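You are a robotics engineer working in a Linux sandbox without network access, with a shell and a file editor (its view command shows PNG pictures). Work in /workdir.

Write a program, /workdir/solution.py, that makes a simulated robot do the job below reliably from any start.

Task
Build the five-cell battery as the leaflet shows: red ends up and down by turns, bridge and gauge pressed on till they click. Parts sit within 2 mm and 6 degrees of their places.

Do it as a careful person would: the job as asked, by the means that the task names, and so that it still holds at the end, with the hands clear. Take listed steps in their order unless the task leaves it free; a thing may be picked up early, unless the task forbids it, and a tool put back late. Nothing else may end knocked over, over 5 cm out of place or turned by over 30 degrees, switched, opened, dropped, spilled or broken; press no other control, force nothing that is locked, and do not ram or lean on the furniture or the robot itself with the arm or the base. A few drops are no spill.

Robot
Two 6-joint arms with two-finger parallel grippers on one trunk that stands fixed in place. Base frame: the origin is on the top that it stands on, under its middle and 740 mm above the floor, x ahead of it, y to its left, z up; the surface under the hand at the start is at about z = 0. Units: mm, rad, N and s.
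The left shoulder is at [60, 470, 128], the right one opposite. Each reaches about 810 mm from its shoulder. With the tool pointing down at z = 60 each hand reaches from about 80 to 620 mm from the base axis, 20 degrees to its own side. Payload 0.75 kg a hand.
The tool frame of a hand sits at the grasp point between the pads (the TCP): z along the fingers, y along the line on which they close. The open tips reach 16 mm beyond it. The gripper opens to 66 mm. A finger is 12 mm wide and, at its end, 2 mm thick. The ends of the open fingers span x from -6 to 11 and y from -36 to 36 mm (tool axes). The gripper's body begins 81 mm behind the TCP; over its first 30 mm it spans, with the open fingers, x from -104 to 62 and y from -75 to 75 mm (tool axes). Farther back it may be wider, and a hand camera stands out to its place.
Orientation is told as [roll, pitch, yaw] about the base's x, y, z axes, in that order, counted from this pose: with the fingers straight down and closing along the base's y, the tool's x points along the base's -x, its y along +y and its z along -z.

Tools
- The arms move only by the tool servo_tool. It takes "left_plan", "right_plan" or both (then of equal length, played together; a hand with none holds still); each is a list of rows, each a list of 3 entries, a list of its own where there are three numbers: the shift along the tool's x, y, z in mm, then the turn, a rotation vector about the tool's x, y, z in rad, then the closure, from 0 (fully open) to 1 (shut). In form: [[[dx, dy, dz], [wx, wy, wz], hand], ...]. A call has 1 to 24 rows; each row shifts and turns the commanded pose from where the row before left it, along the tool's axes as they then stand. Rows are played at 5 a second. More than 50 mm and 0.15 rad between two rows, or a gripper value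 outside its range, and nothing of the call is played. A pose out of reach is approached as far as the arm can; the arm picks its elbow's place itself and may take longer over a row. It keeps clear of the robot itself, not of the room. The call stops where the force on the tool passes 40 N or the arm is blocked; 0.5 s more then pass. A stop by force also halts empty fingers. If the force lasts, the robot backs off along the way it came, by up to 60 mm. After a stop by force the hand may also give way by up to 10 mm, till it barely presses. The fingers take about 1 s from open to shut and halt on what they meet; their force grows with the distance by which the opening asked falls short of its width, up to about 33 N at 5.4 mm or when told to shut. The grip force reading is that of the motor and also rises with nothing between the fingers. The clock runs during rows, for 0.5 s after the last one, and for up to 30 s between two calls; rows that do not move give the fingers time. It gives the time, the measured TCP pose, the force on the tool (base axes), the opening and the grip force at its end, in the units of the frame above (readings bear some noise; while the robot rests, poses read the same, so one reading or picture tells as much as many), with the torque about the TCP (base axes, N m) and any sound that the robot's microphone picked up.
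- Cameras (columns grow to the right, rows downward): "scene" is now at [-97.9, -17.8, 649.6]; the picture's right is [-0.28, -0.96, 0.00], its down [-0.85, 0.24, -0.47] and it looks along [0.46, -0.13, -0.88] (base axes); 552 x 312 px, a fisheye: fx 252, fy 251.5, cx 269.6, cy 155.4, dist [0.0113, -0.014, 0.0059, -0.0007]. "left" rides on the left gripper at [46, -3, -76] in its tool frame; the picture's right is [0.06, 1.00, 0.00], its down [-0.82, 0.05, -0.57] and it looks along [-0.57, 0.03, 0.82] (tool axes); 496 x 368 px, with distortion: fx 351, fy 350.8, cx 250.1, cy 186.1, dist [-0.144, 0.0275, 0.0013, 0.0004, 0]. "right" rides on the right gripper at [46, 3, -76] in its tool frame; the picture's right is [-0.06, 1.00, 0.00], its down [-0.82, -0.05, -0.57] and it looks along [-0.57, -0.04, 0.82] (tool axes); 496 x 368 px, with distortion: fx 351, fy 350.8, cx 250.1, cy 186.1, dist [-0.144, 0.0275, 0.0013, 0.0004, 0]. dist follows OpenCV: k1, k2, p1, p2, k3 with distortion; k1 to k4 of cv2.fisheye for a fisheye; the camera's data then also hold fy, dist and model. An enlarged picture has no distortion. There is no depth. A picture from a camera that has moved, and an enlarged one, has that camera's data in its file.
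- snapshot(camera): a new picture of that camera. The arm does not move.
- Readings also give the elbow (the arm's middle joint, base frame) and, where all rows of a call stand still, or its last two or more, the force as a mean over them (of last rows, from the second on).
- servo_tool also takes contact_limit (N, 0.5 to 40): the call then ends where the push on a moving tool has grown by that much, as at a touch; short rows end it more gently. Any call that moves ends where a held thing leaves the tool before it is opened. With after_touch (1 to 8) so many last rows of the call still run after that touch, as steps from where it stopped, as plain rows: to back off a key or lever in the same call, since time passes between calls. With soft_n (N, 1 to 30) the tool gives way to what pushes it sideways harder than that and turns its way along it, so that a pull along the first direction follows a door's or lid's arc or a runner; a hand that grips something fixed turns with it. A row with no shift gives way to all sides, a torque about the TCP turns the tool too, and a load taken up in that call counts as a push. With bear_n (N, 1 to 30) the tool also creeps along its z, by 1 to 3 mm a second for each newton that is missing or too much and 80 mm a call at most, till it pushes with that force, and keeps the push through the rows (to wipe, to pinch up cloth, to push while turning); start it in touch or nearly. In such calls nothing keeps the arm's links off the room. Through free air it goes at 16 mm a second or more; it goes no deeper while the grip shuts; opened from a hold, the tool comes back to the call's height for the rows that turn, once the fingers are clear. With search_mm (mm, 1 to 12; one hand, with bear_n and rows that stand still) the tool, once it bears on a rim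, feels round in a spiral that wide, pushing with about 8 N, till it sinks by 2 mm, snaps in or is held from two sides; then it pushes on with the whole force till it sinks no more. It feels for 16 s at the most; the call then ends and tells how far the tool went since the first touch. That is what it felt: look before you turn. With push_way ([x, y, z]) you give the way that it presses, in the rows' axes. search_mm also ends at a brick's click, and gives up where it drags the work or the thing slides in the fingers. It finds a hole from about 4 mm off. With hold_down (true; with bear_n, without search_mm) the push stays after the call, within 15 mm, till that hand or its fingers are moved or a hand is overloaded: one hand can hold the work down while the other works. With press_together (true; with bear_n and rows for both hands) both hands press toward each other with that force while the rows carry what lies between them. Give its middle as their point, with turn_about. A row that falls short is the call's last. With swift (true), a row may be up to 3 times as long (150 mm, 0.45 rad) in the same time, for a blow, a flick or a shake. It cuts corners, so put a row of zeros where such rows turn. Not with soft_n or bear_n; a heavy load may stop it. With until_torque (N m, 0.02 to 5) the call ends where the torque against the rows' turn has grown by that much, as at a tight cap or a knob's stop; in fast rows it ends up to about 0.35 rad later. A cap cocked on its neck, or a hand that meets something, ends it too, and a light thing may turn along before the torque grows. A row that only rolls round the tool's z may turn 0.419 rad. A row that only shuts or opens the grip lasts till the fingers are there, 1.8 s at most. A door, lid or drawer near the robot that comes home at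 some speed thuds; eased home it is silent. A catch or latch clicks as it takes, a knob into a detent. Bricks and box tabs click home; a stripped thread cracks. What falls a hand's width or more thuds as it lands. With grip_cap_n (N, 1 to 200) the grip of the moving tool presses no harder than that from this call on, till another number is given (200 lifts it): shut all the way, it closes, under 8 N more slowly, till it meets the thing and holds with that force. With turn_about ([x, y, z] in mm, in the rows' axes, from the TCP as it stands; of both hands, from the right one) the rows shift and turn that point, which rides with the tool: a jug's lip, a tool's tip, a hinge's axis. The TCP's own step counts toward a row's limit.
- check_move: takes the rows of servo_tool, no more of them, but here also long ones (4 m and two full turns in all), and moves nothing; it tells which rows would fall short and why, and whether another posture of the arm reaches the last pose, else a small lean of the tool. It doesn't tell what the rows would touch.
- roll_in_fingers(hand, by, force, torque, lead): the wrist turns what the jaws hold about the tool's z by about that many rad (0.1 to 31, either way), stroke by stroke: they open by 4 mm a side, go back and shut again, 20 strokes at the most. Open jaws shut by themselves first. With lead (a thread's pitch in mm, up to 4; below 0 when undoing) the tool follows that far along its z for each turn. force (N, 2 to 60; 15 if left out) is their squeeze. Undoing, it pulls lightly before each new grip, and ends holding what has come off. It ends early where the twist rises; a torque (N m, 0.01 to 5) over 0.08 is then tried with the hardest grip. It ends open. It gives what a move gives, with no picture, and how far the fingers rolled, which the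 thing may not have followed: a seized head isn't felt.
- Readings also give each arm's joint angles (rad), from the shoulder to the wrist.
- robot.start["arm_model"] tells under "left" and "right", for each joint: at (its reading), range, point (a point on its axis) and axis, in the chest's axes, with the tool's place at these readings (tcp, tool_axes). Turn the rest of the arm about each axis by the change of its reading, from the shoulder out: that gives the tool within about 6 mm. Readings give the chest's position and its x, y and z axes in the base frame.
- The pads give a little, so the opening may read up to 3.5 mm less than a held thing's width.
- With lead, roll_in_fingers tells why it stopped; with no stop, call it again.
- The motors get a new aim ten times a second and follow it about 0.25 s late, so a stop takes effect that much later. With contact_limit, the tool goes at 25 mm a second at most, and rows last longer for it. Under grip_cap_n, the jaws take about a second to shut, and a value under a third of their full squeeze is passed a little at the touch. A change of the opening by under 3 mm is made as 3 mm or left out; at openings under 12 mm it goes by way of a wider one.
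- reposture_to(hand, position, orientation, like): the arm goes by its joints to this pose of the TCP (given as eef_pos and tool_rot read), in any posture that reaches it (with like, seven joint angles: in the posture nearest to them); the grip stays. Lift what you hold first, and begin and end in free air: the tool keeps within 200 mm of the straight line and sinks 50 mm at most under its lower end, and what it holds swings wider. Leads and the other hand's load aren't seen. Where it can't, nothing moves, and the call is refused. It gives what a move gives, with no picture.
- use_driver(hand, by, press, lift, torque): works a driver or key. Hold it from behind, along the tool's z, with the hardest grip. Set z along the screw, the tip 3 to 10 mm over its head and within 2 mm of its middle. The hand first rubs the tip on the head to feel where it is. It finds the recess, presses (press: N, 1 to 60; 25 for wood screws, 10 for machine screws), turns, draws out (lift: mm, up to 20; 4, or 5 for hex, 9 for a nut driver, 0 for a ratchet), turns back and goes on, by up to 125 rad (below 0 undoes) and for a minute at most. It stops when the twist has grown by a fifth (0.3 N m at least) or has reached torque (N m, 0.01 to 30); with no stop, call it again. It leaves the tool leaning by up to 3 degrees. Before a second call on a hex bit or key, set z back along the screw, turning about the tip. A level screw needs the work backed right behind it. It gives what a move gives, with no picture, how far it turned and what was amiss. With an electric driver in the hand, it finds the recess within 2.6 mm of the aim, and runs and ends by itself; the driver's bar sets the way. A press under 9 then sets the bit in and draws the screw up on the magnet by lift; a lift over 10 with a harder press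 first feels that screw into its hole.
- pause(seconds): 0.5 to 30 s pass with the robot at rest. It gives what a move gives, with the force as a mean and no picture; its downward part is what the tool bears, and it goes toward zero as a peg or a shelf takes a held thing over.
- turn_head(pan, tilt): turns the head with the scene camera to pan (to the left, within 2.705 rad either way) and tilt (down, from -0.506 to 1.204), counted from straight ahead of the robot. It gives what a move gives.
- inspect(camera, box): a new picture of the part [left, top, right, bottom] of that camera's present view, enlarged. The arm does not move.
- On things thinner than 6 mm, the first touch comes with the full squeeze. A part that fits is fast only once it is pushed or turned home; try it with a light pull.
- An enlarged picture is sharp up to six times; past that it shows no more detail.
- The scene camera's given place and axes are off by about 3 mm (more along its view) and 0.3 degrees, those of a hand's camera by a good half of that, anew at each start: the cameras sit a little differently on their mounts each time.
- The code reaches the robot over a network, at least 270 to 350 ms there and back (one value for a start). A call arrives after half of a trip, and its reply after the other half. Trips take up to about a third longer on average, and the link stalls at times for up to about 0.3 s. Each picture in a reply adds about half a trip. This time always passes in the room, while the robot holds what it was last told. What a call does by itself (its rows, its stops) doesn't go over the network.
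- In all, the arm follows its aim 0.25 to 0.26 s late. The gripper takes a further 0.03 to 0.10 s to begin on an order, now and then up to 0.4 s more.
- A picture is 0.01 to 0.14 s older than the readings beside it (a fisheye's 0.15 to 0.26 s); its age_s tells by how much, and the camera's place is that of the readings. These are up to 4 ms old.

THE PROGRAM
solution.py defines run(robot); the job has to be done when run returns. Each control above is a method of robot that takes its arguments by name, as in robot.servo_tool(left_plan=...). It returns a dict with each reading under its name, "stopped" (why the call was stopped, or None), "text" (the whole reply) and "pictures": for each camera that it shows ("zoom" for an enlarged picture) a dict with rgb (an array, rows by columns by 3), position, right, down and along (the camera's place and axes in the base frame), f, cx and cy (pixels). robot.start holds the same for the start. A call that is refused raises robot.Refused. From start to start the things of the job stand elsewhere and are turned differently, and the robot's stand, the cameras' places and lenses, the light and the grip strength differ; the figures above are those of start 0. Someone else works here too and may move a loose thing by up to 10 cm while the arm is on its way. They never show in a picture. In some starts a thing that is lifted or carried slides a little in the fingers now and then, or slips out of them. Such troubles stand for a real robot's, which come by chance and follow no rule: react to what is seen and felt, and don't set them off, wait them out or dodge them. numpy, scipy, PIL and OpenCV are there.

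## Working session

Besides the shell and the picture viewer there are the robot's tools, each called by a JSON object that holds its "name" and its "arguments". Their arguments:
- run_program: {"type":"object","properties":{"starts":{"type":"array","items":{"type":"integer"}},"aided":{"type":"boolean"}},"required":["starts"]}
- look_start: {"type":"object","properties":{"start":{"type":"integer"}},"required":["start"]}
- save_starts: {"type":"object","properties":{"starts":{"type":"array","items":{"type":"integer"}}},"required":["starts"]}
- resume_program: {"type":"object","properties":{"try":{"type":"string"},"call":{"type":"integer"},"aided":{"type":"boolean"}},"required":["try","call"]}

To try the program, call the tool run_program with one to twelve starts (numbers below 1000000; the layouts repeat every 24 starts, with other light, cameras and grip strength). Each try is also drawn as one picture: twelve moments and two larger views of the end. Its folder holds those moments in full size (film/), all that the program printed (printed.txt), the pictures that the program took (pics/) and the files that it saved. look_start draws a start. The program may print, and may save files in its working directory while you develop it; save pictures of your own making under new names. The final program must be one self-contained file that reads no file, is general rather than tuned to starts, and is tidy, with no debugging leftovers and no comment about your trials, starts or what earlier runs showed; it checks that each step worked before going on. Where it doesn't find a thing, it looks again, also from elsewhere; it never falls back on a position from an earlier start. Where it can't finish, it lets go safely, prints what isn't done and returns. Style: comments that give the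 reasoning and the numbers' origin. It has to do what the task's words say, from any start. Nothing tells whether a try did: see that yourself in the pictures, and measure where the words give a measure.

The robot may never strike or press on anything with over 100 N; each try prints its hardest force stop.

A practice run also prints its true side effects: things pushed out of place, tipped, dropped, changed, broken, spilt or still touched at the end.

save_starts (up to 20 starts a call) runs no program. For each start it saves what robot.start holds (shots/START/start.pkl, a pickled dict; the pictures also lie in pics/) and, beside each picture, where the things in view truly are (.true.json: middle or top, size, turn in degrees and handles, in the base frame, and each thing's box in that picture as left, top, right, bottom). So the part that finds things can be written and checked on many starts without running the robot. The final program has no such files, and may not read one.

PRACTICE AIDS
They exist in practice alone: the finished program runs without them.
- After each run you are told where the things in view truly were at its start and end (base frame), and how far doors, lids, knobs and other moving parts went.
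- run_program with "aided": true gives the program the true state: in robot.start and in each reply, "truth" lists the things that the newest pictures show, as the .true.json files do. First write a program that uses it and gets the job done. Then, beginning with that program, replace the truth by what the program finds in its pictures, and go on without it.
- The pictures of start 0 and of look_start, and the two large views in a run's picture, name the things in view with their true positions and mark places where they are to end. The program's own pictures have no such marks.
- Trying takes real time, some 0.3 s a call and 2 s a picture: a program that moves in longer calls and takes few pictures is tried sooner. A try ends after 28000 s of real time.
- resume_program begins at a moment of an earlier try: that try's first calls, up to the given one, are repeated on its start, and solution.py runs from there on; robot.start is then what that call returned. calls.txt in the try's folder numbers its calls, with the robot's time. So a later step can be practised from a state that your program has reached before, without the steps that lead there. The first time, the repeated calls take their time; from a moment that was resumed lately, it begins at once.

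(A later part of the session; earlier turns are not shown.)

```bash
cd /workdir; cat src/p1_*.py src/p2_*.py src/p3_*.py
```

```text
"""Build the five-cell battery with the right arm.

Every thing on the bench has a model made of boxes and cylinders. Its edges are fitted to the
pictures, and one Kalman filter turns these fits into the poses of the things and into the
errors of the arm's joints and of both cameras. Each part is looked at before it is gripped,
again in the fingers, and once more in its place. Units: mm, rad, N and s.
"""
from collections import namedtuple
from itertools import product
from operator import itemgetter

import cv2
import numpy as np
from scipy.signal import fftconvolve
from scipy.spatial.transform import Rotation

first = itemgetter(0)


class Trouble(Exception):
    """A step did not go as it should; the bench has to be looked over again."""


# ---------------------------------------------------------------- poses, as 4 x 4 matrices

def frame(rotation=np.eye(3), origin=(0, 0, 0)):
    pose = np.eye(4)
    pose[:3, :3], pose[:3, 3] = rotation, origin
    return pose


def shift(x=0, y=0, z=0):
    return frame(origin=(x, y, z))


def turn(x=0, y=0, z=0):
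    return frame(cv2.Rodrigues(np.array([x, y, z], float))[0])


def inv(pose):
    return frame(pose[:3, :3].T, -pose[:3, :3].T @ pose[:3, 3])


def apply(pose, points):
    return np.asarray(points, float) @ pose[:3, :3].T + pose[:3, 3]


def step(x):
    """The pose of a twist: three shifts, then a rotation vector."""
    return shift(*x[:3]) @ turn(*x[3:])


def twist(pose):
    return np.r_[pose[:3, 3], Rotation.from_matrix(pose[:3, :3]).as_rotvec()]


def adjoint(pose):
    """Carries a small twist from the axes of `pose` into those that `pose` is given in."""
    rotation = pose[:3, :3]
    return np.block([[rotation, np.cross(pose[:3, 3], rotation.T).T], [np.zeros((3, 3)), rotation]])


def spread(sigmas, axes=np.eye(4)):
    """Covariance of a pose whose six errors are independent along `axes`, given in its own frame."""
    carry = adjoint(axes)
    return carry @ np.diag(np.square(sigmas)) @ carry.T


def axes_of(pose):
    return frame(pose[:3, :3])


def circle(count):
    return np.linspace(0, 2 * np.pi, count, endpoint=False)


BALL = np.array([way / np.linalg.norm(way) for way in np.array(list(product((-1, 0, 1), repeat=3))) if way.any()])


# ---------------------------------------------------------------- shapes

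TABLE, BLACK, ORANGE, PURPLE, RED, GREEN, WOOD, GREY, METAL, PAPER = range(10)
EDGE_GAP = 1.5                      # between the points at which an edge is looked for


class Prism:
    """An upright box or cylinder in its thing's frame, less its holes.

    `rims` tells which of its lower and upper rim are sharp enough to measure by.
    """

    def __init__(self, paint, middle, half, z, corner=0., holes=(), rims=(True, True)):
        self.paint, self.z, self.corner, self.holes, self.sharp = paint, z, corner, holes, rims
        self.middle, self.half = np.array(middle, float), np.array(half, float)
        self.round = corner >= max(half)

    def span(self, origin, rays):
        """Where each ray (a column) enters and leaves the prism, and through which faces."""
        a, b = (self.z[0] - origin[2]) / rays[2], (self.z[1] - origin[2]) / rays[2]
        enter, leave = np.minimum(a, b), np.maximum(a, b)
        face_in, face_out = np.zeros((2, len(a)), int)
        start = origin[:2] - self.middle
        if self.round:
            norm = rays[0] ** 2 + rays[1] ** 2
            nearest = -(start @ rays[:2]) / norm
            square = nearest ** 2 - (start @ start - self.corner ** 2) / norm
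            chord = np.sqrt(np.maximum(square, 0))
            slabs = [(np.where(square > 0, nearest - chord, np.inf), nearest + chord)]
        else:
            ends = [((-h - s) / r, (h - s) / r) for h, s, r in zip(self.half, start, rays)]
            slabs = [(np.minimum(a, b), np.maximum(a, b)) for a, b in ends]
        for face, (a, b) in enumerate(slabs, 1):
            face_in[a > enter], face_out[b < leave] = face, face
            enter, leave = np.maximum(enter, a), np.minimum(leave, b)
        return enter, leave, face_in, face_out

    def hit(self, origin, rays):
        enter, leave, face, _ = self.span(origin, rays)
        for k, hole in enumerate(self.holes, 1):
            a, b, _, wall = hole.span(origin, rays)
            inside = (a <= enter + 1e-6) & (b > enter)
            enter, face = np.where(inside, b, enter), np.where(inside, wall + 3 * k, face)
        return np.where((enter < leave - 1e-6) & (enter > 0), enter, np.inf), face

    def outline(self, gap):
        """Points round the prism's footprint, and its direction at each."""
        if self.round:
            angle = circle(max(12, int(2 * np.pi * self.corner / gap)))
            out = np.c_[np.cos(angle), np.sin(angle)]
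            return self.middle + self.corner * out, out[:, ::-1] * [-1, 1]
        points, along = [], []
        for out in np.array([(1, 0), (-1, 0), (0, 1), (0, -1)]):
            length = self.half @ abs(out[::-1]) - max(self.corner, 0.4)
            for s in np.linspace(-length, length, max(2, int(2 * length / gap))):
                points.append(self.middle + out * self.half + s * out[::-1])
                along.append(out[::-1])
        return np.array(points), np.array(along)

    def rims(self):
        """Rows of a point on a sharp rim and the rim's direction there."""
        points, along = self.outline(EDGE_GAP)
        flat = np.zeros(len(points))
        own = [np.c_[points, flat + z, along, flat] for z, sharp in zip(self.z, self.sharp) if sharp]
        return own + [rim for hole in self.holes for rim in hole.rims()]

    def uprights(self, eye):
        """The same for a box's upright edges, or for a cylinder's outline as seen from `eye`."""
        low, high = self.z
        if high - low < 3 or (self.corner > 1 and not self.round):
            return []
        if self.round:
            sight = eye[:2] - self.middle
            wide = np.arccos(min(1, self.corner / np.hypot(*sight)))
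            angle = np.arctan2(sight[1], sight[0]) + np.array([wide, -wide])
            feet = self.middle + self.corner * np.c_[np.cos(angle), np.sin(angle)]
        else:
            feet = self.middle + (self.half - 0.3 * self.corner) * list(product((1, -1), repeat=2))
        heights = np.linspace(low + 1, high - 1, int((high - low) / EDGE_GAP))
        return [np.array([(*foot, z, 0, 0, 1) for foot in feet for z in heights])]

    def distance(self, points):
        """How far each point is from the prism, its holes filled; below 0 inside it."""
        side = abs(points[:, :2] - self.middle) - self.half + self.corner
        side = np.hypot(*np.maximum(side, 0).T) + np.minimum(side.max(1), 0) - self.corner
        up = np.maximum(self.z[0] - points[:, 2], points[:, 2] - self.z[1])
        return np.hypot(np.maximum(side, 0), np.maximum(up, 0)) + np.minimum(np.maximum(side, up), 0)


def disc(paint, middle, radius, z, **more):
    return Prism(paint, middle, (radius, radius), z, radius, **more)


class Kind:
    """The model of a thing: its prisms, the colours that betray it and the ways it can rest.

    The rare ways are believed only where they fit a picture better by a tenth. `lean` is how far it
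    may be from level as it rests: a loose part may lie over a board's edge.
    """

    def __init__(self, name, colours, prisms, rests=(np.eye(4),), rare=(), lean=0.15):
        self.name, self.colours, self.prisms, self.lean = name, colours, prisms, lean
        self.rests = [(rest, 1) for rest in rests] + [(rest, 0.9) for rest in rare]
        self.rims = np.vstack([rim for prism in prisms for rim in prism.rims()])
        low = np.min([[*(p.middle - p.half), p.z[0]] for p in prisms], 0)
        high = np.max([[*(p.middle + p.half), p.z[1]] for p in prisms], 0)
        self.corners = np.array(list(product(*zip(low, high))))
        self.middle, self.half, self.radius = (low + high) / 2, (high - low) / 2, np.linalg.norm(high - low) / 2
        self.skin = np.array([(*point, z) for p in prisms for point in p.outline(6)[0]
                              for z in np.linspace(*p.z, 2 + int((p.z[1] - p.z[0]) / 12))])

    def edges(self, eye):
        return np.vstack([self.rims] + [edge for prism in self.prisms for edge in prism.uprights(eye)])

    def distance(self, points):
        return np.min([prism.distance(points) for prism in self.prisms], 0)


# ---------------------------------------------------------------- the things, as measured in close-ups

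# In the finished battery all these frames are parallel: x along the row of cells, the card on the -y side.
SOCKETS = [(24 * k, 0) for k in range(-2, 3)]
POSTS = [(-72, 0), (72, 0)]
BASE_TOP = 6                        # of the two wooden boards and of the holder's plate
BEVEL = 0.7                         # their lower edges show this far above the table
LEVEL = 1e-3
UPPER_RIM, NO_RIM = (False, True), (False, False)
UPRIGHT, OVERTURNED = np.eye(4), turn(x=np.pi)
ON_ITS_SIDE = turn(x=np.pi / 2), turn(x=-np.pi / 2)

HOLDER = Kind("holder", [BLACK], [
    Prism(BLACK, (0, -8), (82, 30), (BEVEL, BASE_TOP), 5),
    Prism(BLACK, (0, 0), (62, 14), (BASE_TOP, 26), 3,
          [disc(None, at, radius, z, rims=UPPER_RIM) for radius, z in ((11, (24.6, 26)), (9.5, (BASE_TOP, 24.6)))
           for at in SOCKETS]),
    *[disc(METAL, at, 5, (BASE_TOP, 6.3), rims=UPPER_RIM) for at in SOCKETS],
    *[disc(BLACK, at, 6.4, (BASE_TOP, 48.3)) for at in POSTS],
    *[disc(BLACK, at, 3.9, (48.3, 77), rims=NO_RIM) for at in POSTS],
    *[Prism(BLACK, (x, -28), (3.2, 4), (BASE_TOP, 24.6)) for x in (-28.25, 28.25)]],
    lean=LEVEL)
CARD = Kind("card", [GREEN, BLACK], [
    Prism(GREEN, (0, 0), (28, 0.8), (-19, 19)),
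    Prism(BLACK, (-15.1, -1.8), (5.9, 1), (4, 12.3)),
    Prism(BLACK, (14.5, -2.9), (5.5, 2.1), (1, 11)),
    *[Prism(METAL, (x, -2.9), (2.6, 2.1), (-5.5, 0), 2, rims=NO_RIM) for x in (-6.7, 1.2)]],
    rare=ON_ITS_SIDE)
CELL = Kind("cell", [PURPLE, RED], [
    disc(PURPLE, (0, 0), 9, (-32.2, 19.9)),
    disc(RED, (0, 0), 9, (19.9, 32.1), rims=UPPER_RIM),
    disc(METAL, (0, 0), 4.6, (32.1, 32.3), rims=UPPER_RIM),
    disc(METAL, (0, 0), 6.8, (-32.3, -32.2), rims=(True, False))],
    (UPRIGHT, OVERTURNED, ON_ITS_SIDE[0]))
SPACER = Kind("spacer", [ORANGE], [
    Prism(ORANGE, (0, 0), (80, 14), (-4, 4), 4,
          [disc(None, at, 10, (-4, 4)) for at in SOCKETS] + [disc(None, at, 4.5, (-4, 4)) for at in POSTS])])
BRIDGE = Kind("bridge", [ORANGE, RED], [
    Prism(ORANGE, (0, 0), (82, 16), (-6.6, 7), 4),
    Prism(ORANGE, (0, 0), (19.8, 11.6), (7, 12.2), 0, [Prism(None, (0, 0), (17.5, 9.4), (7, 12.2))]),
    *[disc(paint, (x, 0), 5.8, (7, 15.5)) for paint, x in ((RED, -52), (BLACK, 52))],
    *[disc(METAL, (x, 0), 2.4, (15.5, 15.7), rims=UPPER_RIM) for x in (-52, 52)]],
    rare=(OVERTURNED, *ON_ITS_SIDE))
GAUGE = Kind("gauge", [BLACK, GREEN], [
    Prism(BLACK, (0, 0), (17, 8.9), (-8.7, 8.7), 1),
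    *[Prism(GREEN, (6.85 * k, 0), (2.75, 4.7), (8.7, 8.8), rims=UPPER_RIM) for k in (-1.5, -0.5, 0.5, 1.5)]],
    (UPRIGHT, ON_ITS_SIDE[0]), (OVERTURNED, turn(y=np.pi / 2)))
RACK = Kind("rack", [WOOD], [
    Prism(WOOD, (0, 0), (80, 65), (BEVEL, BASE_TOP)),
    *[Prism(GREY, (0, y), (xs[-1] + 16.5, 14), (BASE_TOP, 21.7), 4,
            [disc(None, (x, y), 10.2, (BASE_TOP, 21.7), rims=UPPER_RIM) for x in xs])
      for y, xs in ((-28, (-50, 0, 50)), (28, (-25, 25)))]],
    lean=LEVEL)
BOARD = Kind("parts board", [WOOD], [
    Prism(WOOD, (0, 0), (95, 85), (BEVEL, BASE_TOP)),
    *[Prism(GREY, (x, -67), (3.2, 4), (BASE_TOP, 20)) for x in (-68.3, -11.7)]],
    lean=LEVEL)
# The leaflet is an A3 sheet on a stand. It is known by its large drawing of the battery from above.
LEAFLET = Kind("leaflet", [ORANGE, BLACK], [
    Prism(PAPER, (0, 148.5), (210, 148.5), (-3, 0)),
    Prism(BLACK, (101.5, 46), (92.5, 34), (0, 0.1), 6, rims=UPPER_RIM),
    Prism(ORANGE, (101.5, 55), (92.5, 18), (0.1, 0.2), 4, rims=UPPER_RIM),
    Prism(BLACK, (101.5, 55), (20, 11), (0.2, 0.3), rims=UPPER_RIM)],
    (turn(x=np.radians(62)),), lean=0.03)
ARM_BASE = [Kind("arm's base", [], [disc(BLACK, (60, -470), radius, (0, top))]) for radius, top in ((110, 18), (74, 80), (52, 150))]
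FIXTURES = ARM_BASE + [Kind("mast", [], [disc(GREY, (0, 0), 55, (0, 650))]),
                       Kind("wall", [], [Prism(PAPER, (300, -750), (600, 100), (0, 900))])]
```

```bash
cd /workdir; cat src/p4_*.py src/p5_*.py
```

```text
# ---------------------------------------------------------------- vision

# The paints' colours under white light, the table's taken as 1.
PALETTE = np.array([(1, 1, 1), (.25, .25, .27), (1.2, .62, .12), (.55, .35, .85), (1.1, .22, .2), (.22, .52, .27),
                    (1.05, .85, .55), (.7, .7, .72), (.95, .95, .95), (1.25, 1.18, 1.08)])
SEEN_AS = np.array([TABLE, BLACK, ORANGE, PURPLE, RED, GREEN, WOOD, TABLE, TABLE, TABLE])
Edges = namedtuple("Edges", "points pixels normals before beyond")
Fit = namedtuple("Fit", "pose information quality")


class Picture:
    """An enlarged picture, which is free of distortion, with its colours balanced on the table's.

    Its paints are named on a grid of samples, `pitch` pixels apart.
    """

    def __init__(self, data, white, pitch=3):
        self.f, self.centre = data["f"], np.array([data["cx"], data["cy"]])
        self.pose, self.rgb, self.pitch = camera_pose(data), data["rgb"], pitch
        self.size = np.array(self.rgb.shape[1::-1])
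        self.soft = cv2.GaussianBlur(self.rgb.astype(np.float32), (0, 0), 0.8) / np.float32(white)
        self.paints = name_paints(self.soft[::pitch, ::pitch].copy())
        self.samples = np.indices(self.paints.shape)[::-1].reshape(2, -1).T * pitch
        self.hidden = np.zeros(self.paints.shape, np.uint8)

    def hide(self, corners):
        """Mark what lies behind a convex piece of the robot."""
        if (corners[:, 2] > 5).sum() > 2:
            outline = cv2.convexHull(np.int32(self.pixels(corners[corners[:, 2] > 5]) / self.pitch * 16))
            cv2.fillConvexPoly(self.hidden, outline, 1, shift=4)

    def pixels(self, points):
        return points[..., :2] / np.maximum(points[..., 2:], 1) * self.f + self.centre

    def rays(self, pixels):
        return np.c_[(pixels - self.centre) / self.f, np.ones(len(pixels))]

    def shows(self, pixels):
        inside = ((pixels > 4) & (pixels < self.size - 5)).all(1)
        column, row = np.clip(pixels / self.pitch + 0.5, 0, np.array(self.hidden.shape[::-1]) - 1).astype(int).T
        return inside & (self.hidden[row, column] == 0)


def name_paints(colours):
    """The likeliest paint of each pixel. Orange turns pink in a glare."""
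    hue, saturation, value = cv2.split(cv2.cvtColor(colours, cv2.COLOR_RGB2HSV))
    tinted = (saturation > 0.2) & (saturation * value > 0.06)
    return np.select([tinted & ((hue < 13) | (hue > 330)),
                      tinted & (hue < 48) & (saturation > np.interp(hue, (20, 32), (0.3, 0.7))),
                      tinted & (hue < 56) & (value > 0.3),
                      tinted & (hue >= 56) & (hue < 175),
                      tinted & (hue > 245),
                      value < 0.5],
                     [RED, ORANGE, WOOD, GREEN, PURPLE, BLACK], TABLE)


def camera_pose(data):
    axes = np.array([data["right"], data["down"], data["along"]]).T
    return frame(Rotation.from_matrix(axes).as_matrix(), data["position"])


def cast(bodies, rays):
    """Depth, paint, face and body that each ray meets first; bodies are (kind, pose in the camera)."""
    depth = np.full(len(rays), np.inf)
    paint, face, body = np.zeros(len(rays), int), np.zeros(len(rays), int), np.full(len(rays), -1)
    unit = rays / np.linalg.norm(rays, axis=1)[:, None]
    for n, (kind, pose) in enumerate(bodies):
        middle = apply(pose, kind.middle)
        near = np.flatnonzero(middle @ middle - (unit @ middle) ** 2 < kind.radius ** 2)
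        eye, own = inv(pose)[:3, 3], (rays[near] @ pose[:3, :3]).T + 1e-12
        for k, prism in enumerate(kind.prisms if len(near) else ()):
            distance, side = prism.hit(eye, own)
            first = distance < depth[near]
            met = near[first]
            depth[met], paint[met], body[met] = distance[first], prism.paint, n
            face[met] = (n * 64 + k + 1) * 64 + side[first]
    return depth, paint, face, body


def sketch(picture, bodies):
    """The paint that each sample should show, and the number of the body there."""
    _, paint, _, body = cast(bodies, picture.rays(picture.samples))
    return SEEN_AS[paint].reshape(picture.paints.shape), body.reshape(picture.paints.shape)


def grown(mask, by):
    return cv2.dilate(np.uint8(mask), np.ones((2 * by + 1,) * 2)) > 0


def unexplained(picture, bodies):
    """The samples that show neither the robot nor the paint of one of these bodies."""
    paint, body = sketch(picture, bodies)
    free = picture.hidden == 0
    for colour in range(BLACK, GREY):
        free &= ~(grown(paint == colour, 1) & (picture.paints == colour))
    for n, (kind, _) in enumerate(bodies):
        if kind is LEAFLET:         # its many small drawings are not in the model
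            free &= body != n
    return free


def misses(picture, kind):
    """How much each sample speaks against the body's being there; a foreign paint may just lie on top of it."""
    return np.where(np.isin(picture.paints, [TABLE, WOOD, *kind.colours]), 1, 0.25)


def agreement(picture, bodies):
    """How well the first body's colours match the picture (0 to 1), and on how many samples that rests.

    Each colour counts by the root of its area, so that a small one, like a red end, has its say.
    """
    kind = bodies[0][0]
    paint, body = sketch(picture, bodies)
    shown, counts = picture.hidden == 0, []
    near = grown((body == 0) & (paint != TABLE), 3) & shown
    for colour in kind.colours:
        due, seen = (body == 0) & (paint == colour) & shown, picture.paints == colour
        lacking = misses(picture, kind)[due & ~grown(seen, 1)].sum()
        counts.append(((due & seen).sum(), lacking + (near & seen & ~grown(paint == colour, 1)).sum()))
    hits, total = np.array(counts)[:, 0], np.sum(counts, 1) + 1
    return (hits / np.sqrt(total)).sum() / np.sqrt(total).sum(), total.sum()


def slide(picture, free, kind, pose, doubt):
    """Move a body across the picture, as far as `doubt` allows, to where its paints match best; with the score."""
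    paint = sketch(picture, [(kind, pose)])[0]
    own = paint != TABLE
    if not own.any():
        return 0, pose
    layers = [(grown(own, 2) & ~own, -0.5 * np.isin(picture.paints, kind.colours))]
    layers += [(paint == colour, np.where(picture.paints == colour, 1, -misses(picture, kind))) for colour in kind.colours]
    score = sum(fftconvolve(np.float32(votes * free), np.float32(mask[::-1, ::-1])) for mask, votes in layers)
    moves = (np.indices(score.shape).reshape(2, -1).T - own.shape + 1)[:, ::-1] * picture.pitch
    ray = picture.rays(picture.samples[own.ravel()].mean(0)[None])
    middle = apply(inv(pose), ray * apply(pose, kind.middle)[2])
    jacobian = slopes(picture, pose, middle[[0, 0]], np.eye(2))
    firmness = np.linalg.inv(jacobian @ doubt @ jacobian.T)
    best = np.argmax(score.ravel() - 1e6 * ((moves @ firmness * moves).sum(1) > 16))      # within four sigmas
    return score.flat[best], pose @ step(doubt @ jacobian.T @ firmness @ moves[best])


def visible_edges(picture, bodies):
    """The edge points of the first body that show, with no other edge within 2.5 px to confuse them."""
    kind, pose = bodies[0]
    edges = kind.edges(inv(pose)[:3, 3])
    points = apply(pose, edges[:, :3])
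    pixels = picture.pixels(points)
    along = picture.pixels(apply(pose, edges[:, :3] + 0.1 * edges[:, 3:])) - pixels
    length = np.hypot(*along.T) + 1e-9
    normals = along[:, ::-1] * [-1, 1] / length[:, None]
    keep = np.flatnonzero(picture.shows(pixels) & (points[:, 2] > 20) & (length * points[:, 2] > 0.02 * picture.f))
    keep = keep[cast(bodies, picture.rays(pixels[keep]))[0] > points[keep, 2] - 0.3]
    probes = np.vstack([pixels[keep] + s * normals[keep] for s in (-2.5, -0.3, 0.3, 2.5)])
    _, paint, face, _ = (result.reshape(4, -1) for result in cast(bodies, picture.rays(probes)))
    plain = (paint[0] == paint[1]) & (paint[2] == paint[3]) & (face[1] != face[2])
    plain &= (paint[1] != paint[2]) | ((face[0] == face[1]) & (face[2] == face[3]))
    keep = keep[plain]
    return Edges(edges[keep, :3], pixels[keep], normals[keep], paint[1, plain], paint[2, plain])


def find_edges(picture, edges, reach):
    """How far along its normal each edge point really lies, and how distinct it is there (0 to 1)."""
    way = np.arange(-reach - 2, reach + 2.1, 0.5)
    lines = edges.pixels[:, None] + way[None, :, None] * edges.normals[:, None]
    aside = (edges.normals[:, ::-1] * [-1.5, 1.5])[:, None]
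    colour = sum(cv2.remap(picture.soft, np.float32(lines + k * aside), None, cv2.INTER_LINEAR,
                           borderMode=cv2.BORDER_REPLICATE) for k in (-1, 0, 1)) / 3
    change, way = colour[:, 2:] - colour[:, :-2], way[1:-1]
    strength = np.linalg.norm(change, axis=2)
    # Between two paints that differ clearly, the colour has to change the right way.
    expected = PALETTE[edges.beyond] - PALETTE[edges.before]
    contrast = np.linalg.norm(expected, axis=1)[:, None]
    strength[(contrast > 0.4) & (np.einsum("nkc,nc->nk", change, expected) < 0.2 * contrast * strength)] = 0
    peak = (strength[:, 1:-1] >= strength[:, :-2]) & (strength[:, 1:-1] > strength[:, 2:])
    score = peak * np.sqrt(strength[:, 1:-1]) * np.exp(-0.5 * (way[1:-1] / (0.6 * reach)) ** 2)
    best, rows = score.argmax(1) + 1, np.arange(len(score))
    a, b, c = (strength[rows, best + k] for k in (-1, 0, 1))
    weight = np.clip((b - 0.02) / 0.09, 0, 1) * (score.max(1) > 0)      # the grain reaches 0.02
    return (way[best] + 0.25 * (a - c) / np.minimum(a - 2 * b + c, -1e-6)) * (weight > 0), weight


def slopes(picture, pose, points, normals):
    """Pixels that each point moves along its normal per unit of the body's twist."""
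    seen = apply(pose, points)
    pull = np.c_[normals, -(normals * seen[:, :2]).sum(1) / seen[:, 2]] * picture.f / seen[:, 2:] @ pose[:3, :3]
    return np.c_[pull, np.cross(points, pull)]


def fit_edges(picture, bodies, start, doubt, widest):
    """Fit the first body to the picture, from `start`; its listed pose is the prior, `doubt` its covariance.

    The quality is the share of its edges, by their contrast, that then lie within 1.2 px or 0.4 mm of a real one.
    """
    (kind, prior), pose, firmness = bodies[0], start, np.linalg.inv(doubt)
    for reach in np.geomspace(widest, 3, 4):
        edges = visible_edges(picture, [(kind, pose)] + bodies[1:])
        if len(edges.points) < 12:
            return None
        offset, weight = find_edges(picture, edges, reach)
        jacobian = slopes(picture, pose, edges.points, edges.normals)
        so_far, x = twist(inv(prior) @ pose), np.zeros(6)
        for scale in reach / np.arange(1, 6):
            # Errors run alike along an edge, so each point counts as no better than half the reach.
            trust = weight / (1 + ((offset - jacobian @ x) / scale) ** 2) ** 2 / (reach / 2) ** 2
            information = jacobian.T @ (jacobian * trust[:, None])
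            x = np.linalg.solve(information + firmness, jacobian.T @ (trust * offset) - firmness @ so_far)
        pose = pose @ step(x)
    clear = np.clip(np.linalg.norm(PALETTE[edges.beyond] - PALETTE[edges.before], axis=1) / 0.4, 0.1, 1)
    met = (abs(offset - jacobian @ x) < max(1.2, 0.4 * picture.f / pose[2, 3])) & (weight > 0.1)
    return Fit(pose, information, clear[met].sum() / (clear.sum() + 2))


def rated_fit(picture, bodies, start, doubt, widest):
    """An edge fit, after its merit: 1 where all its edges and all its colours agree with the picture."""
    fit = fit_edges(picture, bodies, start, doubt, widest)
    if fit is None:
        return 0, None
    return (fit.quality + agreement(picture, [(bodies[0][0], fit.pose)] + bodies[1:])[0]) / 2, fit


# ---------------------------------------------------------------- the arm

# The right arm's sizes and joint ranges, as robot.start["arm_model"] gives them (its third joint is fixed).
SHOULDER, UPPER_ARM, FOREARM, WRIST = np.array([60., -470., 128.]), np.array([60., 0., 300.]), 300., 199.8
# The ranges are cut by 0.1 rad to leave room for corrections; the wrist's bend keeps off its singularity at 0.
LOWEST, HIGHEST = np.array([-2.95, -1.7, 0.35, -2.95, 0.3, -2.95]), np.array([2.95, 1.12, 3.0, 2.95, 2.1, 2.95])
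DOWN = turn(y=np.pi)                # the tool's axes when its roll, pitch and yaw are 0
WIDE = 66.                          # the gripper's full opening


def links(joints):
    """The frames after the six joints, the last of them moved out to the TCP."""
    waist = frame(origin=SHOULDER) @ turn(z=joints[0])
    upper = waist @ turn(y=joints[1])
    fore = upper @ shift(*UPPER_ARM) @ turn(y=joints[2])
    rolled = fore @ shift(z=FOREARM) @ turn(z=joints[3])
    bent = rolled @ turn(y=joints[4])
    return waist, upper, fore, rolled, bent, bent @ turn(z=joints[5]) @ shift(z=WRIST)


def tool_pose(joints):
    return links(joints)[-1]


def tool_slopes(joints):
    """The tool's twist per radian of each joint."""
    frames = links(joints)
    return np.array([adjoint(inv(frames[-1]) @ link)[:, axis] for link, axis in zip(frames, (5, 4, 4, 5, 4, 5))]).T


def joints_for(tool):
    """The elbow-up joint angles for a pose of the tool; beyond its reach the arm is stretched toward it."""
    wrist = apply(tool, (0, 0, -WRIST)) - SHOULDER
    upper, crook = np.linalg.norm(UPPER_ARM), np.arctan2(UPPER_ARM[0], UPPER_ARM[2])
    bend = np.arccos(np.clip((wrist @ wrist - upper ** 2 - FOREARM ** 2) / (2 * upper * FOREARM), -1, 1))
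    lean = np.arctan2(np.hypot(*wrist[:2]), wrist[2]) - np.arctan2(FOREARM * np.sin(bend), upper + FOREARM * np.cos(bend))
    waist = np.arctan2(wrist[1], wrist[0])
    rest = inv(turn(z=waist) @ turn(y=lean + bend)) @ tool
    return np.array([waist, lean - crook, bend + crook, np.arctan2(rest[1, 2], rest[0, 2]),
                     np.arccos(np.clip(rest[2, 2], -1, 1)), np.arctan2(rest[2, 1], -rest[2, 0])])


def in_range(joints):
    return (joints > LOWEST).all() and (joints < HIGHEST).all()


def read_tool(reply):
    return frame(Rotation.from_euler("xyz", reply["right_tool_rot"]).as_matrix(), reply["right_eef_pos"]) @ DOWN


def stride(before, after):
    """The move between two sets of joint angles, in rows of the longest kind (50 mm, 0.15 rad) less a margin."""
    move = twist(inv(tool_pose(before)) @ tool_pose(after))
    return max(np.linalg.norm(move[:3]) / 48, np.linalg.norm(move[3:]) / 0.144)


def paced(way, pace):
    """Rows along a list of joint angles, at `pace` of the top speed, gentle at both ends."""
    gone = np.cumsum([0] + [stride(a, b) + 1e-9 for a, b in zip(way, way[1:])])
    count = int(gone[-1] / pace + 2)
    speed = np.minimum(1, np.minimum(np.arange(count) + 0.7, count - 0.3 - np.arange(count)) / 2)
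    marks = np.cumsum(speed) / speed.sum() * gone[-1]
    return list(np.array([np.interp(marks, gone, joint) for joint in np.transpose(way)]).T)


class Arm:
    """Drives the right arm by its joint readings, making up for the joints' sag and friction.

    A joint that turns comes to rest at its aim, plus its sag, less its drag in the way it turned.
    Both are learned after every free move, starting from what is usual for this arm.
    """

    def __init__(self, robot):
        self.robot = robot
        self.note(robot.start)
        self.aim, self.closure = self.joints, 0.
        self.sag, self.drag = np.zeros(6), np.array([3, 17, 11, 4, 5, 4]) * 1e-3
        self.doubt = np.array([np.diag([8e-3, 0.3 * drag]) ** 2 for drag in self.drag])

    def note(self, reply):
        self.reply, self.joints, self.opening = reply, joints_for(read_tool(reply)), reply["right_grip_width"]

    def play(self, aims, **options):
        """Send joint aims as rows; a step that is too long for one row is split."""
        rows = []
        for aim in aims:
            for between in np.linspace(self.aim, aim, int(1.03 * stride(self.aim, aim)) + 2)[1:]:
                move = twist(inv(tool_pose(self.aim)) @ tool_pose(between))
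                rows.append([move[:3].tolist(), move[3:].tolist(), self.closure])
                self.aim = between
        for part in np.array_split(np.arange(len(rows)), -(-len(rows) // 24)):
            self.note(self.robot.servo_tool(right_plan=[rows[k] for k in part], **options))
            if self.reply["stopped"]:
                self.aim = self.joints
                raise Trouble(f"the arm stopped: {self.reply['stopped']}")

    def follow(self, rows, opening=None, free=True):
        """Move through these joint readings, one a row; `free` says that nothing is touched on the way."""
        if opening is not None:
            self.closure = 1 - float(opening) / WIDE
        trail = [self.joints] * 3 + rows
        # A joint has to be led by its whole drag as soon as it is to turn by 2 mrad.
        ways = [np.clip((row - earlier) / 2e-3, -1, 1) for row, earlier in zip(rows, trail)]
        aims = [row - self.sag + way * self.drag for row, way in zip(rows, ways)]
        self.play(aims + aims[-1:])
        self.doubt[:, 0, 0] += (1e-3 + 8e-3 * min(1, np.linalg.norm(rows[-1] - trail[0]))) ** 2
        for j in np.flatnonzero(abs(ways[-1]) == 1) if free else ():
            weights = np.array([1, -ways[-1][j]])
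            gain = self.doubt[j] @ weights / (weights @ self.doubt[j] @ weights + 2e-3 ** 2)
            self.sag[j], self.drag[j] = (self.sag[j], self.drag[j]) + gain * (self.joints[j] - rows[-1][j])
            self.doubt[j] -= np.outer(gain, weights @ self.doubt[j])

    def grip(self, opening):
        """Work the fingers alone, and wait for them."""
        self.closure = 1 - float(opening) / WIDE
        self.play([self.aim] * 2)


def slab(*sections):
    """Corners of a solid between two rectangles, each given as z, two x and two y."""
    return np.array([(x, y, z) for z, xs, ys in sections for x, y in product(xs, ys)], float)


def finger(side, opening):
    """A finger's three pieces in the tool's frame: a wedge, thin at the tip, whose pad leans back a little."""
    sections = [(z, xs, side * (opening / 2 + np.array(ys))) for z, xs, ys in (
        (16, (-3, 8), (0, 2)), (-30, (-19, 24), (3, 23)), (-52, (-28, 33), (5, 28)), (-75, (-20, 25), (6, 28)))]
    return [slab(*pair) for pair in zip(sections, sections[1:])]


def block(xs, ys, zs):
    return slab(*[(z, xs, ys) for z in zs])


# The finger rail, the camera, the bracket opposite it and the wrist, in the tool's frame.
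HAND = [block((-24, 32), (-75, 75), (-75, -104)), block((32, 62), (-11, 11), (-68, -92)),
        block((-108, -20), (-26, 26), (-98, -150)), block((-42, 42), (-42, 42), (-104, -235))]


def studded(piece, gap):
    """Points on the faces of a piece, about `gap` apart."""
    corners = piece.reshape(2, 2, 2, 3)
    counts = [2 + int(np.linalg.norm(np.diff(corners, axis=k), axis=3).max() / gap) for k in range(3)]
    shares = [np.linspace((1, 0), (0, 1), count) for count in counts]
    outer = np.ones(counts, bool)
    outer[1:-1, 1:-1, 1:-1] = False
    return np.einsum("ai,bj,ck,ijkx->abcx", *shares, corners)[outer]
```

```bash
cd /workdir; cat src/p6_*.py src/p7_*.py
```

```text
# ---------------------------------------------------------------- what is known, and how well

class Node:
    """A frame that hangs on another one, or on the bench. Its error is a twist in its own axes."""

    def __init__(self, number, kind=None):
        self.slot, self.kind = slice(6 * number, 6 * number + 6), kind
        self.parent = self.local = None             # no local pose: not found yet, or lost

    @property
    def pose(self):
        return self.parent.pose @ self.local if self.parent else self.local

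    def jacobian(self, size):
        rows = adjoint(inv(self.local)) @ self.parent.jacobian(size) if self.parent else np.zeros((6, size))
        rows[:, self.slot] += np.eye(6)
        return rows

    def correct(self, error):
        if self.local is not None:
            self.local = self.local @ step(error)


class Tool(Node):
    """The true tool frame. Its errors are the six angles by which the joints differ from their readings."""

    def __init__(self, number, arm):
        super().__init__(number)
        self.arm, self.offsets = arm, np.zeros(6)

    @property
    def joints(self):
        return self.arm.joints + self.offsets

    @property
    def pose(self):
        return tool_pose(self.joints)

    def jacobian(self, size):
        rows = np.zeros((6, size))
        rows[:, self.slot] = tool_slopes(self.joints)
        return rows

    def correct(self, error):
        self.offsets = self.offsets + error


class Belief:
    """One Kalman filter over the tool, the two cameras and all things."""

    def __init__(self, arm, kinds):
        self.tool, self.hand, self.head = Tool(0, arm), Node(1), Node(2)
        self.things = [Node(number, kind) for number, kind in enumerate(kinds, 3)]
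        self.size = 6 * (3 + len(kinds))
        self.doubt = np.zeros((self.size, self.size))

    def put(self, node, parent, local, doubt):
        """Forget all about a node, and hang it up anew."""
        node.parent, node.local = parent, local
        self.doubt[node.slot], self.doubt[:, node.slot] = 0, 0
        self.loosen(node, doubt)

    def loosen(self, node, doubt):
        self.doubt[node.slot, node.slot] += doubt

    def between(self, viewer, node):
        """The node's pose in the viewer's frame (None is the bench's), and how all errors bear on that."""
        if viewer is None:
            return node.pose, node.jacobian(self.size)
        pose = inv(viewer.pose) @ node.pose
        return pose, node.jacobian(self.size) - adjoint(inv(pose)) @ viewer.jacobian(self.size)

    def hand_over(self, node, parent):
        """From now on the node moves with this parent."""
        change = np.eye(self.size)
        node.local, change[node.slot] = self.between(parent, node)
        node.parent, self.doubt = parent, change @ self.doubt @ change.T

    def observe(self, jacobian, surprise, noise):
        gain = self.doubt @ jacobian.T @ np.linalg.inv(jacobian @ self.doubt @ jacobian.T + noise)
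        keep = np.eye(self.size) - gain @ jacobian
        self.doubt = keep @ self.doubt @ keep.T + gain @ noise @ gain.T
        for node in (self.tool, self.hand, self.head, *self.things):
            node.correct((gain @ surprise)[node.slot])

    def absorb(self, jacobian, doubt, moved, information, floor):
        """Take in an edge fit that has `moved` a pose from its prior, whose covariance was `doubt`."""
        strengths, ways = np.linalg.eigh(information)
        root = (ways * np.sqrt(np.maximum(strengths, 1e-9))).T
        alone = moved + np.linalg.solve(root.T @ root, np.linalg.solve(doubt, moved))     # without the prior's pull
        self.observe(root @ jacobian, root @ alone, np.eye(6) + root @ floor @ root.T)


# ---------------------------------------------------------------- looking

HEAD = -0.5, 1.0                    # pan and tilt that put the whole work area in the middle of the fisheye
AREA = (70, 520), (-630, 170)       # x and y between which the job's things are looked for
KINDS = [LEAFLET, BOARD, RACK, HOLDER, BRIDGE, SPACER, CARD, GAUGE] + [CELL] * 5      # in the order of the search


def grid(xs, ys, gap, z=0):
    return np.array([(x, y, z) for x in np.arange(xs[0], xs[1] + 1, gap) for y in np.arange(ys[0], ys[1] + 1, gap)])


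def in_area(point):
    return all(low < value < high for value, (low, high) in zip(point, AREA))


def resting(kind, rest, x, y, yaw, floor):
    """The pose of a thing that rests on a level floor with its middle over x, y."""
    pose = turn(z=yaw) @ rest
    middle, lowest = apply(pose, kind.middle), apply(pose, kind.corners)[:, 2].min()
    return shift(x - middle[0], y - middle[1], 0 if kind.lean == LEVEL else floor - lowest) @ pose


def resting_doubt(kind, pose, across):
    """The covariance of such a pose."""
    return spread([across, across, 0.2 + 25 * kind.lean, kind.lean, kind.lean, 0.2], inv(pose) @ frame(origin=apply(pose, kind.middle)))


class Sight(Belief):
    """Finds the things with the head's camera, and keeps track of them with both cameras."""

    def __init__(self, robot, arm):
        super().__init__(arm, KINDS)
        self.robot, self.arm = robot, arm
        self.holder, self.bridge, self.spacer, self.card, self.gauge, *self.cells = self.things[3:]
        robot.turn_head(pan=HEAD[0], tilt=HEAD[1])
        self.lens = {self.head: robot.snapshot(camera="scene")["pictures"]["scene"],
                     self.hand: robot.start["pictures"]["right"]}
        self.mount = inv(read_tool(robot.start)) @ camera_pose(self.lens[self.hand])
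        # The errors are those that the robot's description names.
        self.loosen(self.tool, np.eye(6) * 0.025 ** 2)
        self.put(self.hand, self.tool, self.mount, spread([1.5] * 3 + [0.004] * 3))
        self.put(self.head, None, camera_pose(self.lens[self.head]), spread([3, 3, 5] + [0.005] * 3))
        self.white, self.last_joints = {}, arm.joints

    def known(self, *left_out):
        return [thing for thing in self.things if thing.local is not None and thing not in left_out]

    def bodies(self, camera, things):
        view = inv(camera.pose)
        return [(thing.kind, view @ thing.pose) for thing in things]

    def photograph(self, camera, points, pitch=3):
        """An enlarged picture round these points, with the robot marked in it; None if they are out of view."""
        lens, seen = self.lens[camera], apply(inv(camera.pose), points)
        size = np.array(lens["rgb"].shape[1::-1])
        aside = np.hypot(*seen[:, :2].T) + 1e-9
        angle = np.arctan2(aside, seen[:, 2])
        # Only a box is wanted, so both lenses are taken simply: the hand's lies between a pinhole and a fisheye.
        radius = angle if camera is self.head else (angle + np.tan(np.minimum(angle, 1.2))) / 2
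        pixels = [lens["cx"], lens["cy"]] + seen[:, :2] * (lens["f"] * radius / aside)[:, None]
        pixels = pixels[((pixels > 0) & (pixels < size)).all(1)]
        if len(pixels) < 3:
            return None
        margin = 8 if camera is self.head else 30
        half = np.maximum(np.ptp(pixels, axis=0) / 2 + margin, size.max() / 12 if camera is self.head else size / 5)
        middle = (pixels.min(0) + pixels.max(0)) / 2
        box = np.r_[np.maximum(middle - half, 0), np.minimum(middle + half, size)]
        data = self.robot.inspect(camera="scene" if camera is self.head else "right", box=box.astype(int).tolist())["pictures"]["zoom"]
        if camera is self.hand:     # the arm may have crept on since its last reading
            self.arm.joints = joints_for(camera_pose(data) @ inv(self.mount))
        # The joints' errors change a little with the posture: by some mrad for a radian.
        self.loosen(self.tool, np.eye(6) * (2e-3 ** 2 * np.linalg.norm(self.arm.joints - self.last_joints)))
        self.last_joints = self.arm.joints
        picture = Picture(data, self.white.get(camera, 128), pitch)
        self.hide_robot(picture, camera)
        if camera not in self.white:
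            self.white[camera] = self.table_colour(picture, camera)
            hidden, picture = picture.hidden, Picture(data, self.white[camera], pitch)
            picture.hidden = hidden
        return picture

    def table_colour(self, picture, camera):
        """Most of the work area is bare table, so the median of what shows of it is the table's colour."""
        pixels = picture.pixels(apply(inv(camera.pose), grid((100, 400), (-330, 150), 8)))
        column, row = pixels[picture.shows(pixels)].astype(int).T
        return np.median(picture.rgb[row, column], axis=0)

    def hide_robot(self, picture, camera):
        view, tool = inv(camera.pose), self.tool.pose
        pieces = [apply(tool, piece) for side in (1, -1) for piece in finger(side, self.arm.opening)]
        margin = 1.5
        if camera is self.head:
            _, upper, fore, rolled, _, _ = links(self.tool.joints)
            limbs = [upper[:3, 3], apply(upper, (0, 0, UPPER_ARM[2])), fore[:3, 3], rolled[:3, 3]]
            pieces += [apply(tool, piece) for piece in HAND]
            pieces += [np.vstack([ends[0] + 42 * BALL, ends[1] + 42 * BALL]) for ends in zip(limbs, limbs[1:])]
            for tier in ARM_BASE:
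                picture.hide(apply(view, tier.skin))
            # Until the hand's camera has seen the bench, the arm's place is known only roughly.
            margin = 3 + 400 * np.sqrt(np.diag(self.doubt)[self.tool.slot].max())
        for piece in pieces:
            picture.hide(apply(view, (piece[:, None] + margin * BALL).reshape(-1, 3)))

    def measure(self, picture, camera, thing, reach=10):
        """Fit a thing to a picture. True if it is about where it should be, False if not, None if it hardly shows."""
        prior, jacobian = self.between(camera, thing)
        bodies = self.bodies(camera, [thing] + self.known(thing))
        if agreement(picture, bodies)[1] < 40:
            return None
        # No fit is better than the model: 0.15 mm across the line of sight, 0.4 % along it, and 3 mrad.
        middle = apply(prior, thing.kind.middle)
        floor = spread([0.15, 0.15, 0.004 * middle[2]] + [3e-3] * 3, inv(prior) @ frame(origin=middle))
        doubt = jacobian @ self.doubt @ jacobian.T + floor
        merit, fit = rated_fit(picture, bodies, prior, doubt, reach)
        if merit < 0.8:
            free, start = unexplained(picture, bodies[1:]), prior
            for _ in range(2):
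                start = slide(picture, free, thing.kind, start, doubt)[1]
            merit, fit = max((merit, fit), rated_fit(picture, bodies, start, doubt, 10), key=first)
        if fit is None:
            return None
        moved = twist(inv(prior) @ fit.pose)
        if merit < 0.55 or moved @ np.linalg.solve(doubt, moved) > 50:
            return False
        self.absorb(jacobian, doubt, moved, fit.information, floor)
        return True

    def find(self, thing, camera, overview):
        """Look for a thing at every patch of its main colour that nothing known explains, the largest first."""
        kind, eye = thing.kind, camera.pose
        free = unexplained(overview, self.bodies(camera, self.known()))
        count, _, stats, middles = cv2.connectedComponentsWithStats(np.uint8(free & (overview.paints == kind.colours[0])))
        areas, best = stats[:, cv2.CC_STAT_AREA], (0.55, None, None)
        for patch in sorted(range(1, count), key=lambda n: -areas[n])[:8]:
            ray = overview.rays(middles[[patch]] * overview.pitch)[0] @ eye[:3, :3].T
            spot = eye[:3, 3] + ray * (20 - eye[2, 3]) / ray[2]
            if best[0] < 0.8 and areas[patch] > kind.radius / 8 and (in_area(spot) or kind is LEAFLET):
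                picture = self.photograph(camera, spot + 1.4 * kind.radius * BALL)
                best = max(best, (*self.search(kind, camera, picture, spot), picture), key=first)
        _, pose, picture = best
        if picture is not None:
            self.put(thing, None, pose, resting_doubt(kind, pose, 20))
            if not self.measure(picture, camera, thing, 4):
                thing.local = None
            elif kind.lean > 0.1:
                self.settle(thing)

    def search(self, kind, camera, picture, spot):
        """Try every way of resting and every yaw near a spot; gives the merit and the pose of the best."""
        view, others = inv(camera.pose), self.bodies(camera, self.known())
        free, floor = unexplained(picture, others), self.floor_under(spot[None])[0]

        def slid(pose, across):
            score, seen = slide(picture, free, kind, view @ pose, resting_doubt(kind, pose, across))
            return score, inv(view) @ seen

        def fitted(pose, reach):
            seen = view @ pose
            merit, fit = rated_fit(picture, [(kind, seen)] + others, seen, resting_doubt(kind, pose, 10), reach)
            shown = picture.shows(picture.pixels(apply(seen, kind.skin))).mean()
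            return merit * min(1, shown / 0.8), inv(view) @ fit.pose if fit else pose

        best = 0, None
        for rest, odds in kind.rests:
            if best[0] > 0.95 * odds:
                break
            yaws = circle(48 if kind.radius > 60 else 24)
            tries = [slid(resting(kind, rest, *spot[:2], yaw, floor), kind.radius / 5) for yaw in yaws]
            peaks = [this for k, this in enumerate(tries) if this[0] >= max(tries[k - 1][0], tries[k + 1 - len(yaws)][0])]
            merit, pose = max((fitted(slid(pose, 5)[1], 10) for _, pose in sorted(peaks, key=first)[-4:]), key=first)
            if kind.lean > 0.1 and 0.4 < merit < 0.9:     # it may lean on a board's edge
                pivot = frame(origin=apply(pose, kind.middle))
                leans = [pivot @ turn(0.35 * np.cos(way), 0.35 * np.sin(way)) @ inv(pivot) @ pose for way in circle(8)]
                merit, pose = max((merit + 0.02, pose), *(fitted(lean, 5) for lean in leans), key=first)
            best = max(best, (merit * odds, pose), key=first)
        return best

    def floor_under(self, points):
        """The height of the table, or of a board, under each point."""
        floor = np.zeros(len(points))
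        for board in self.known():
            if board.kind in (BOARD, RACK):
                own = apply(inv(board.pose), points)[:, :2]
                floor[(abs(own) < board.kind.prisms[0].half - 1).all(1)] = BASE_TOP
        return floor

    def settle(self, thing):
        """A loose thing touches what it lies on, which tells its distance better than its size does."""
        points, up = apply(thing.pose, thing.kind.skin), thing.pose[2, :3]
        gap = (points[:, 2] - self.floor_under(points)).min()
        self.observe(np.r_[up, np.cross(thing.kind.middle, up)][None] @ thing.jacobian(self.size), [-gap], np.eye(1))

    def survey(self):
        """Look the whole bench over: drop what is no longer in its place, and search for all that is missing."""
        overview = self.photograph(self.head, grid(*AREA, 50), pitch=2)
        for thing in self.things:
            if thing.local is None:
                self.find(thing, self.head, overview)
```

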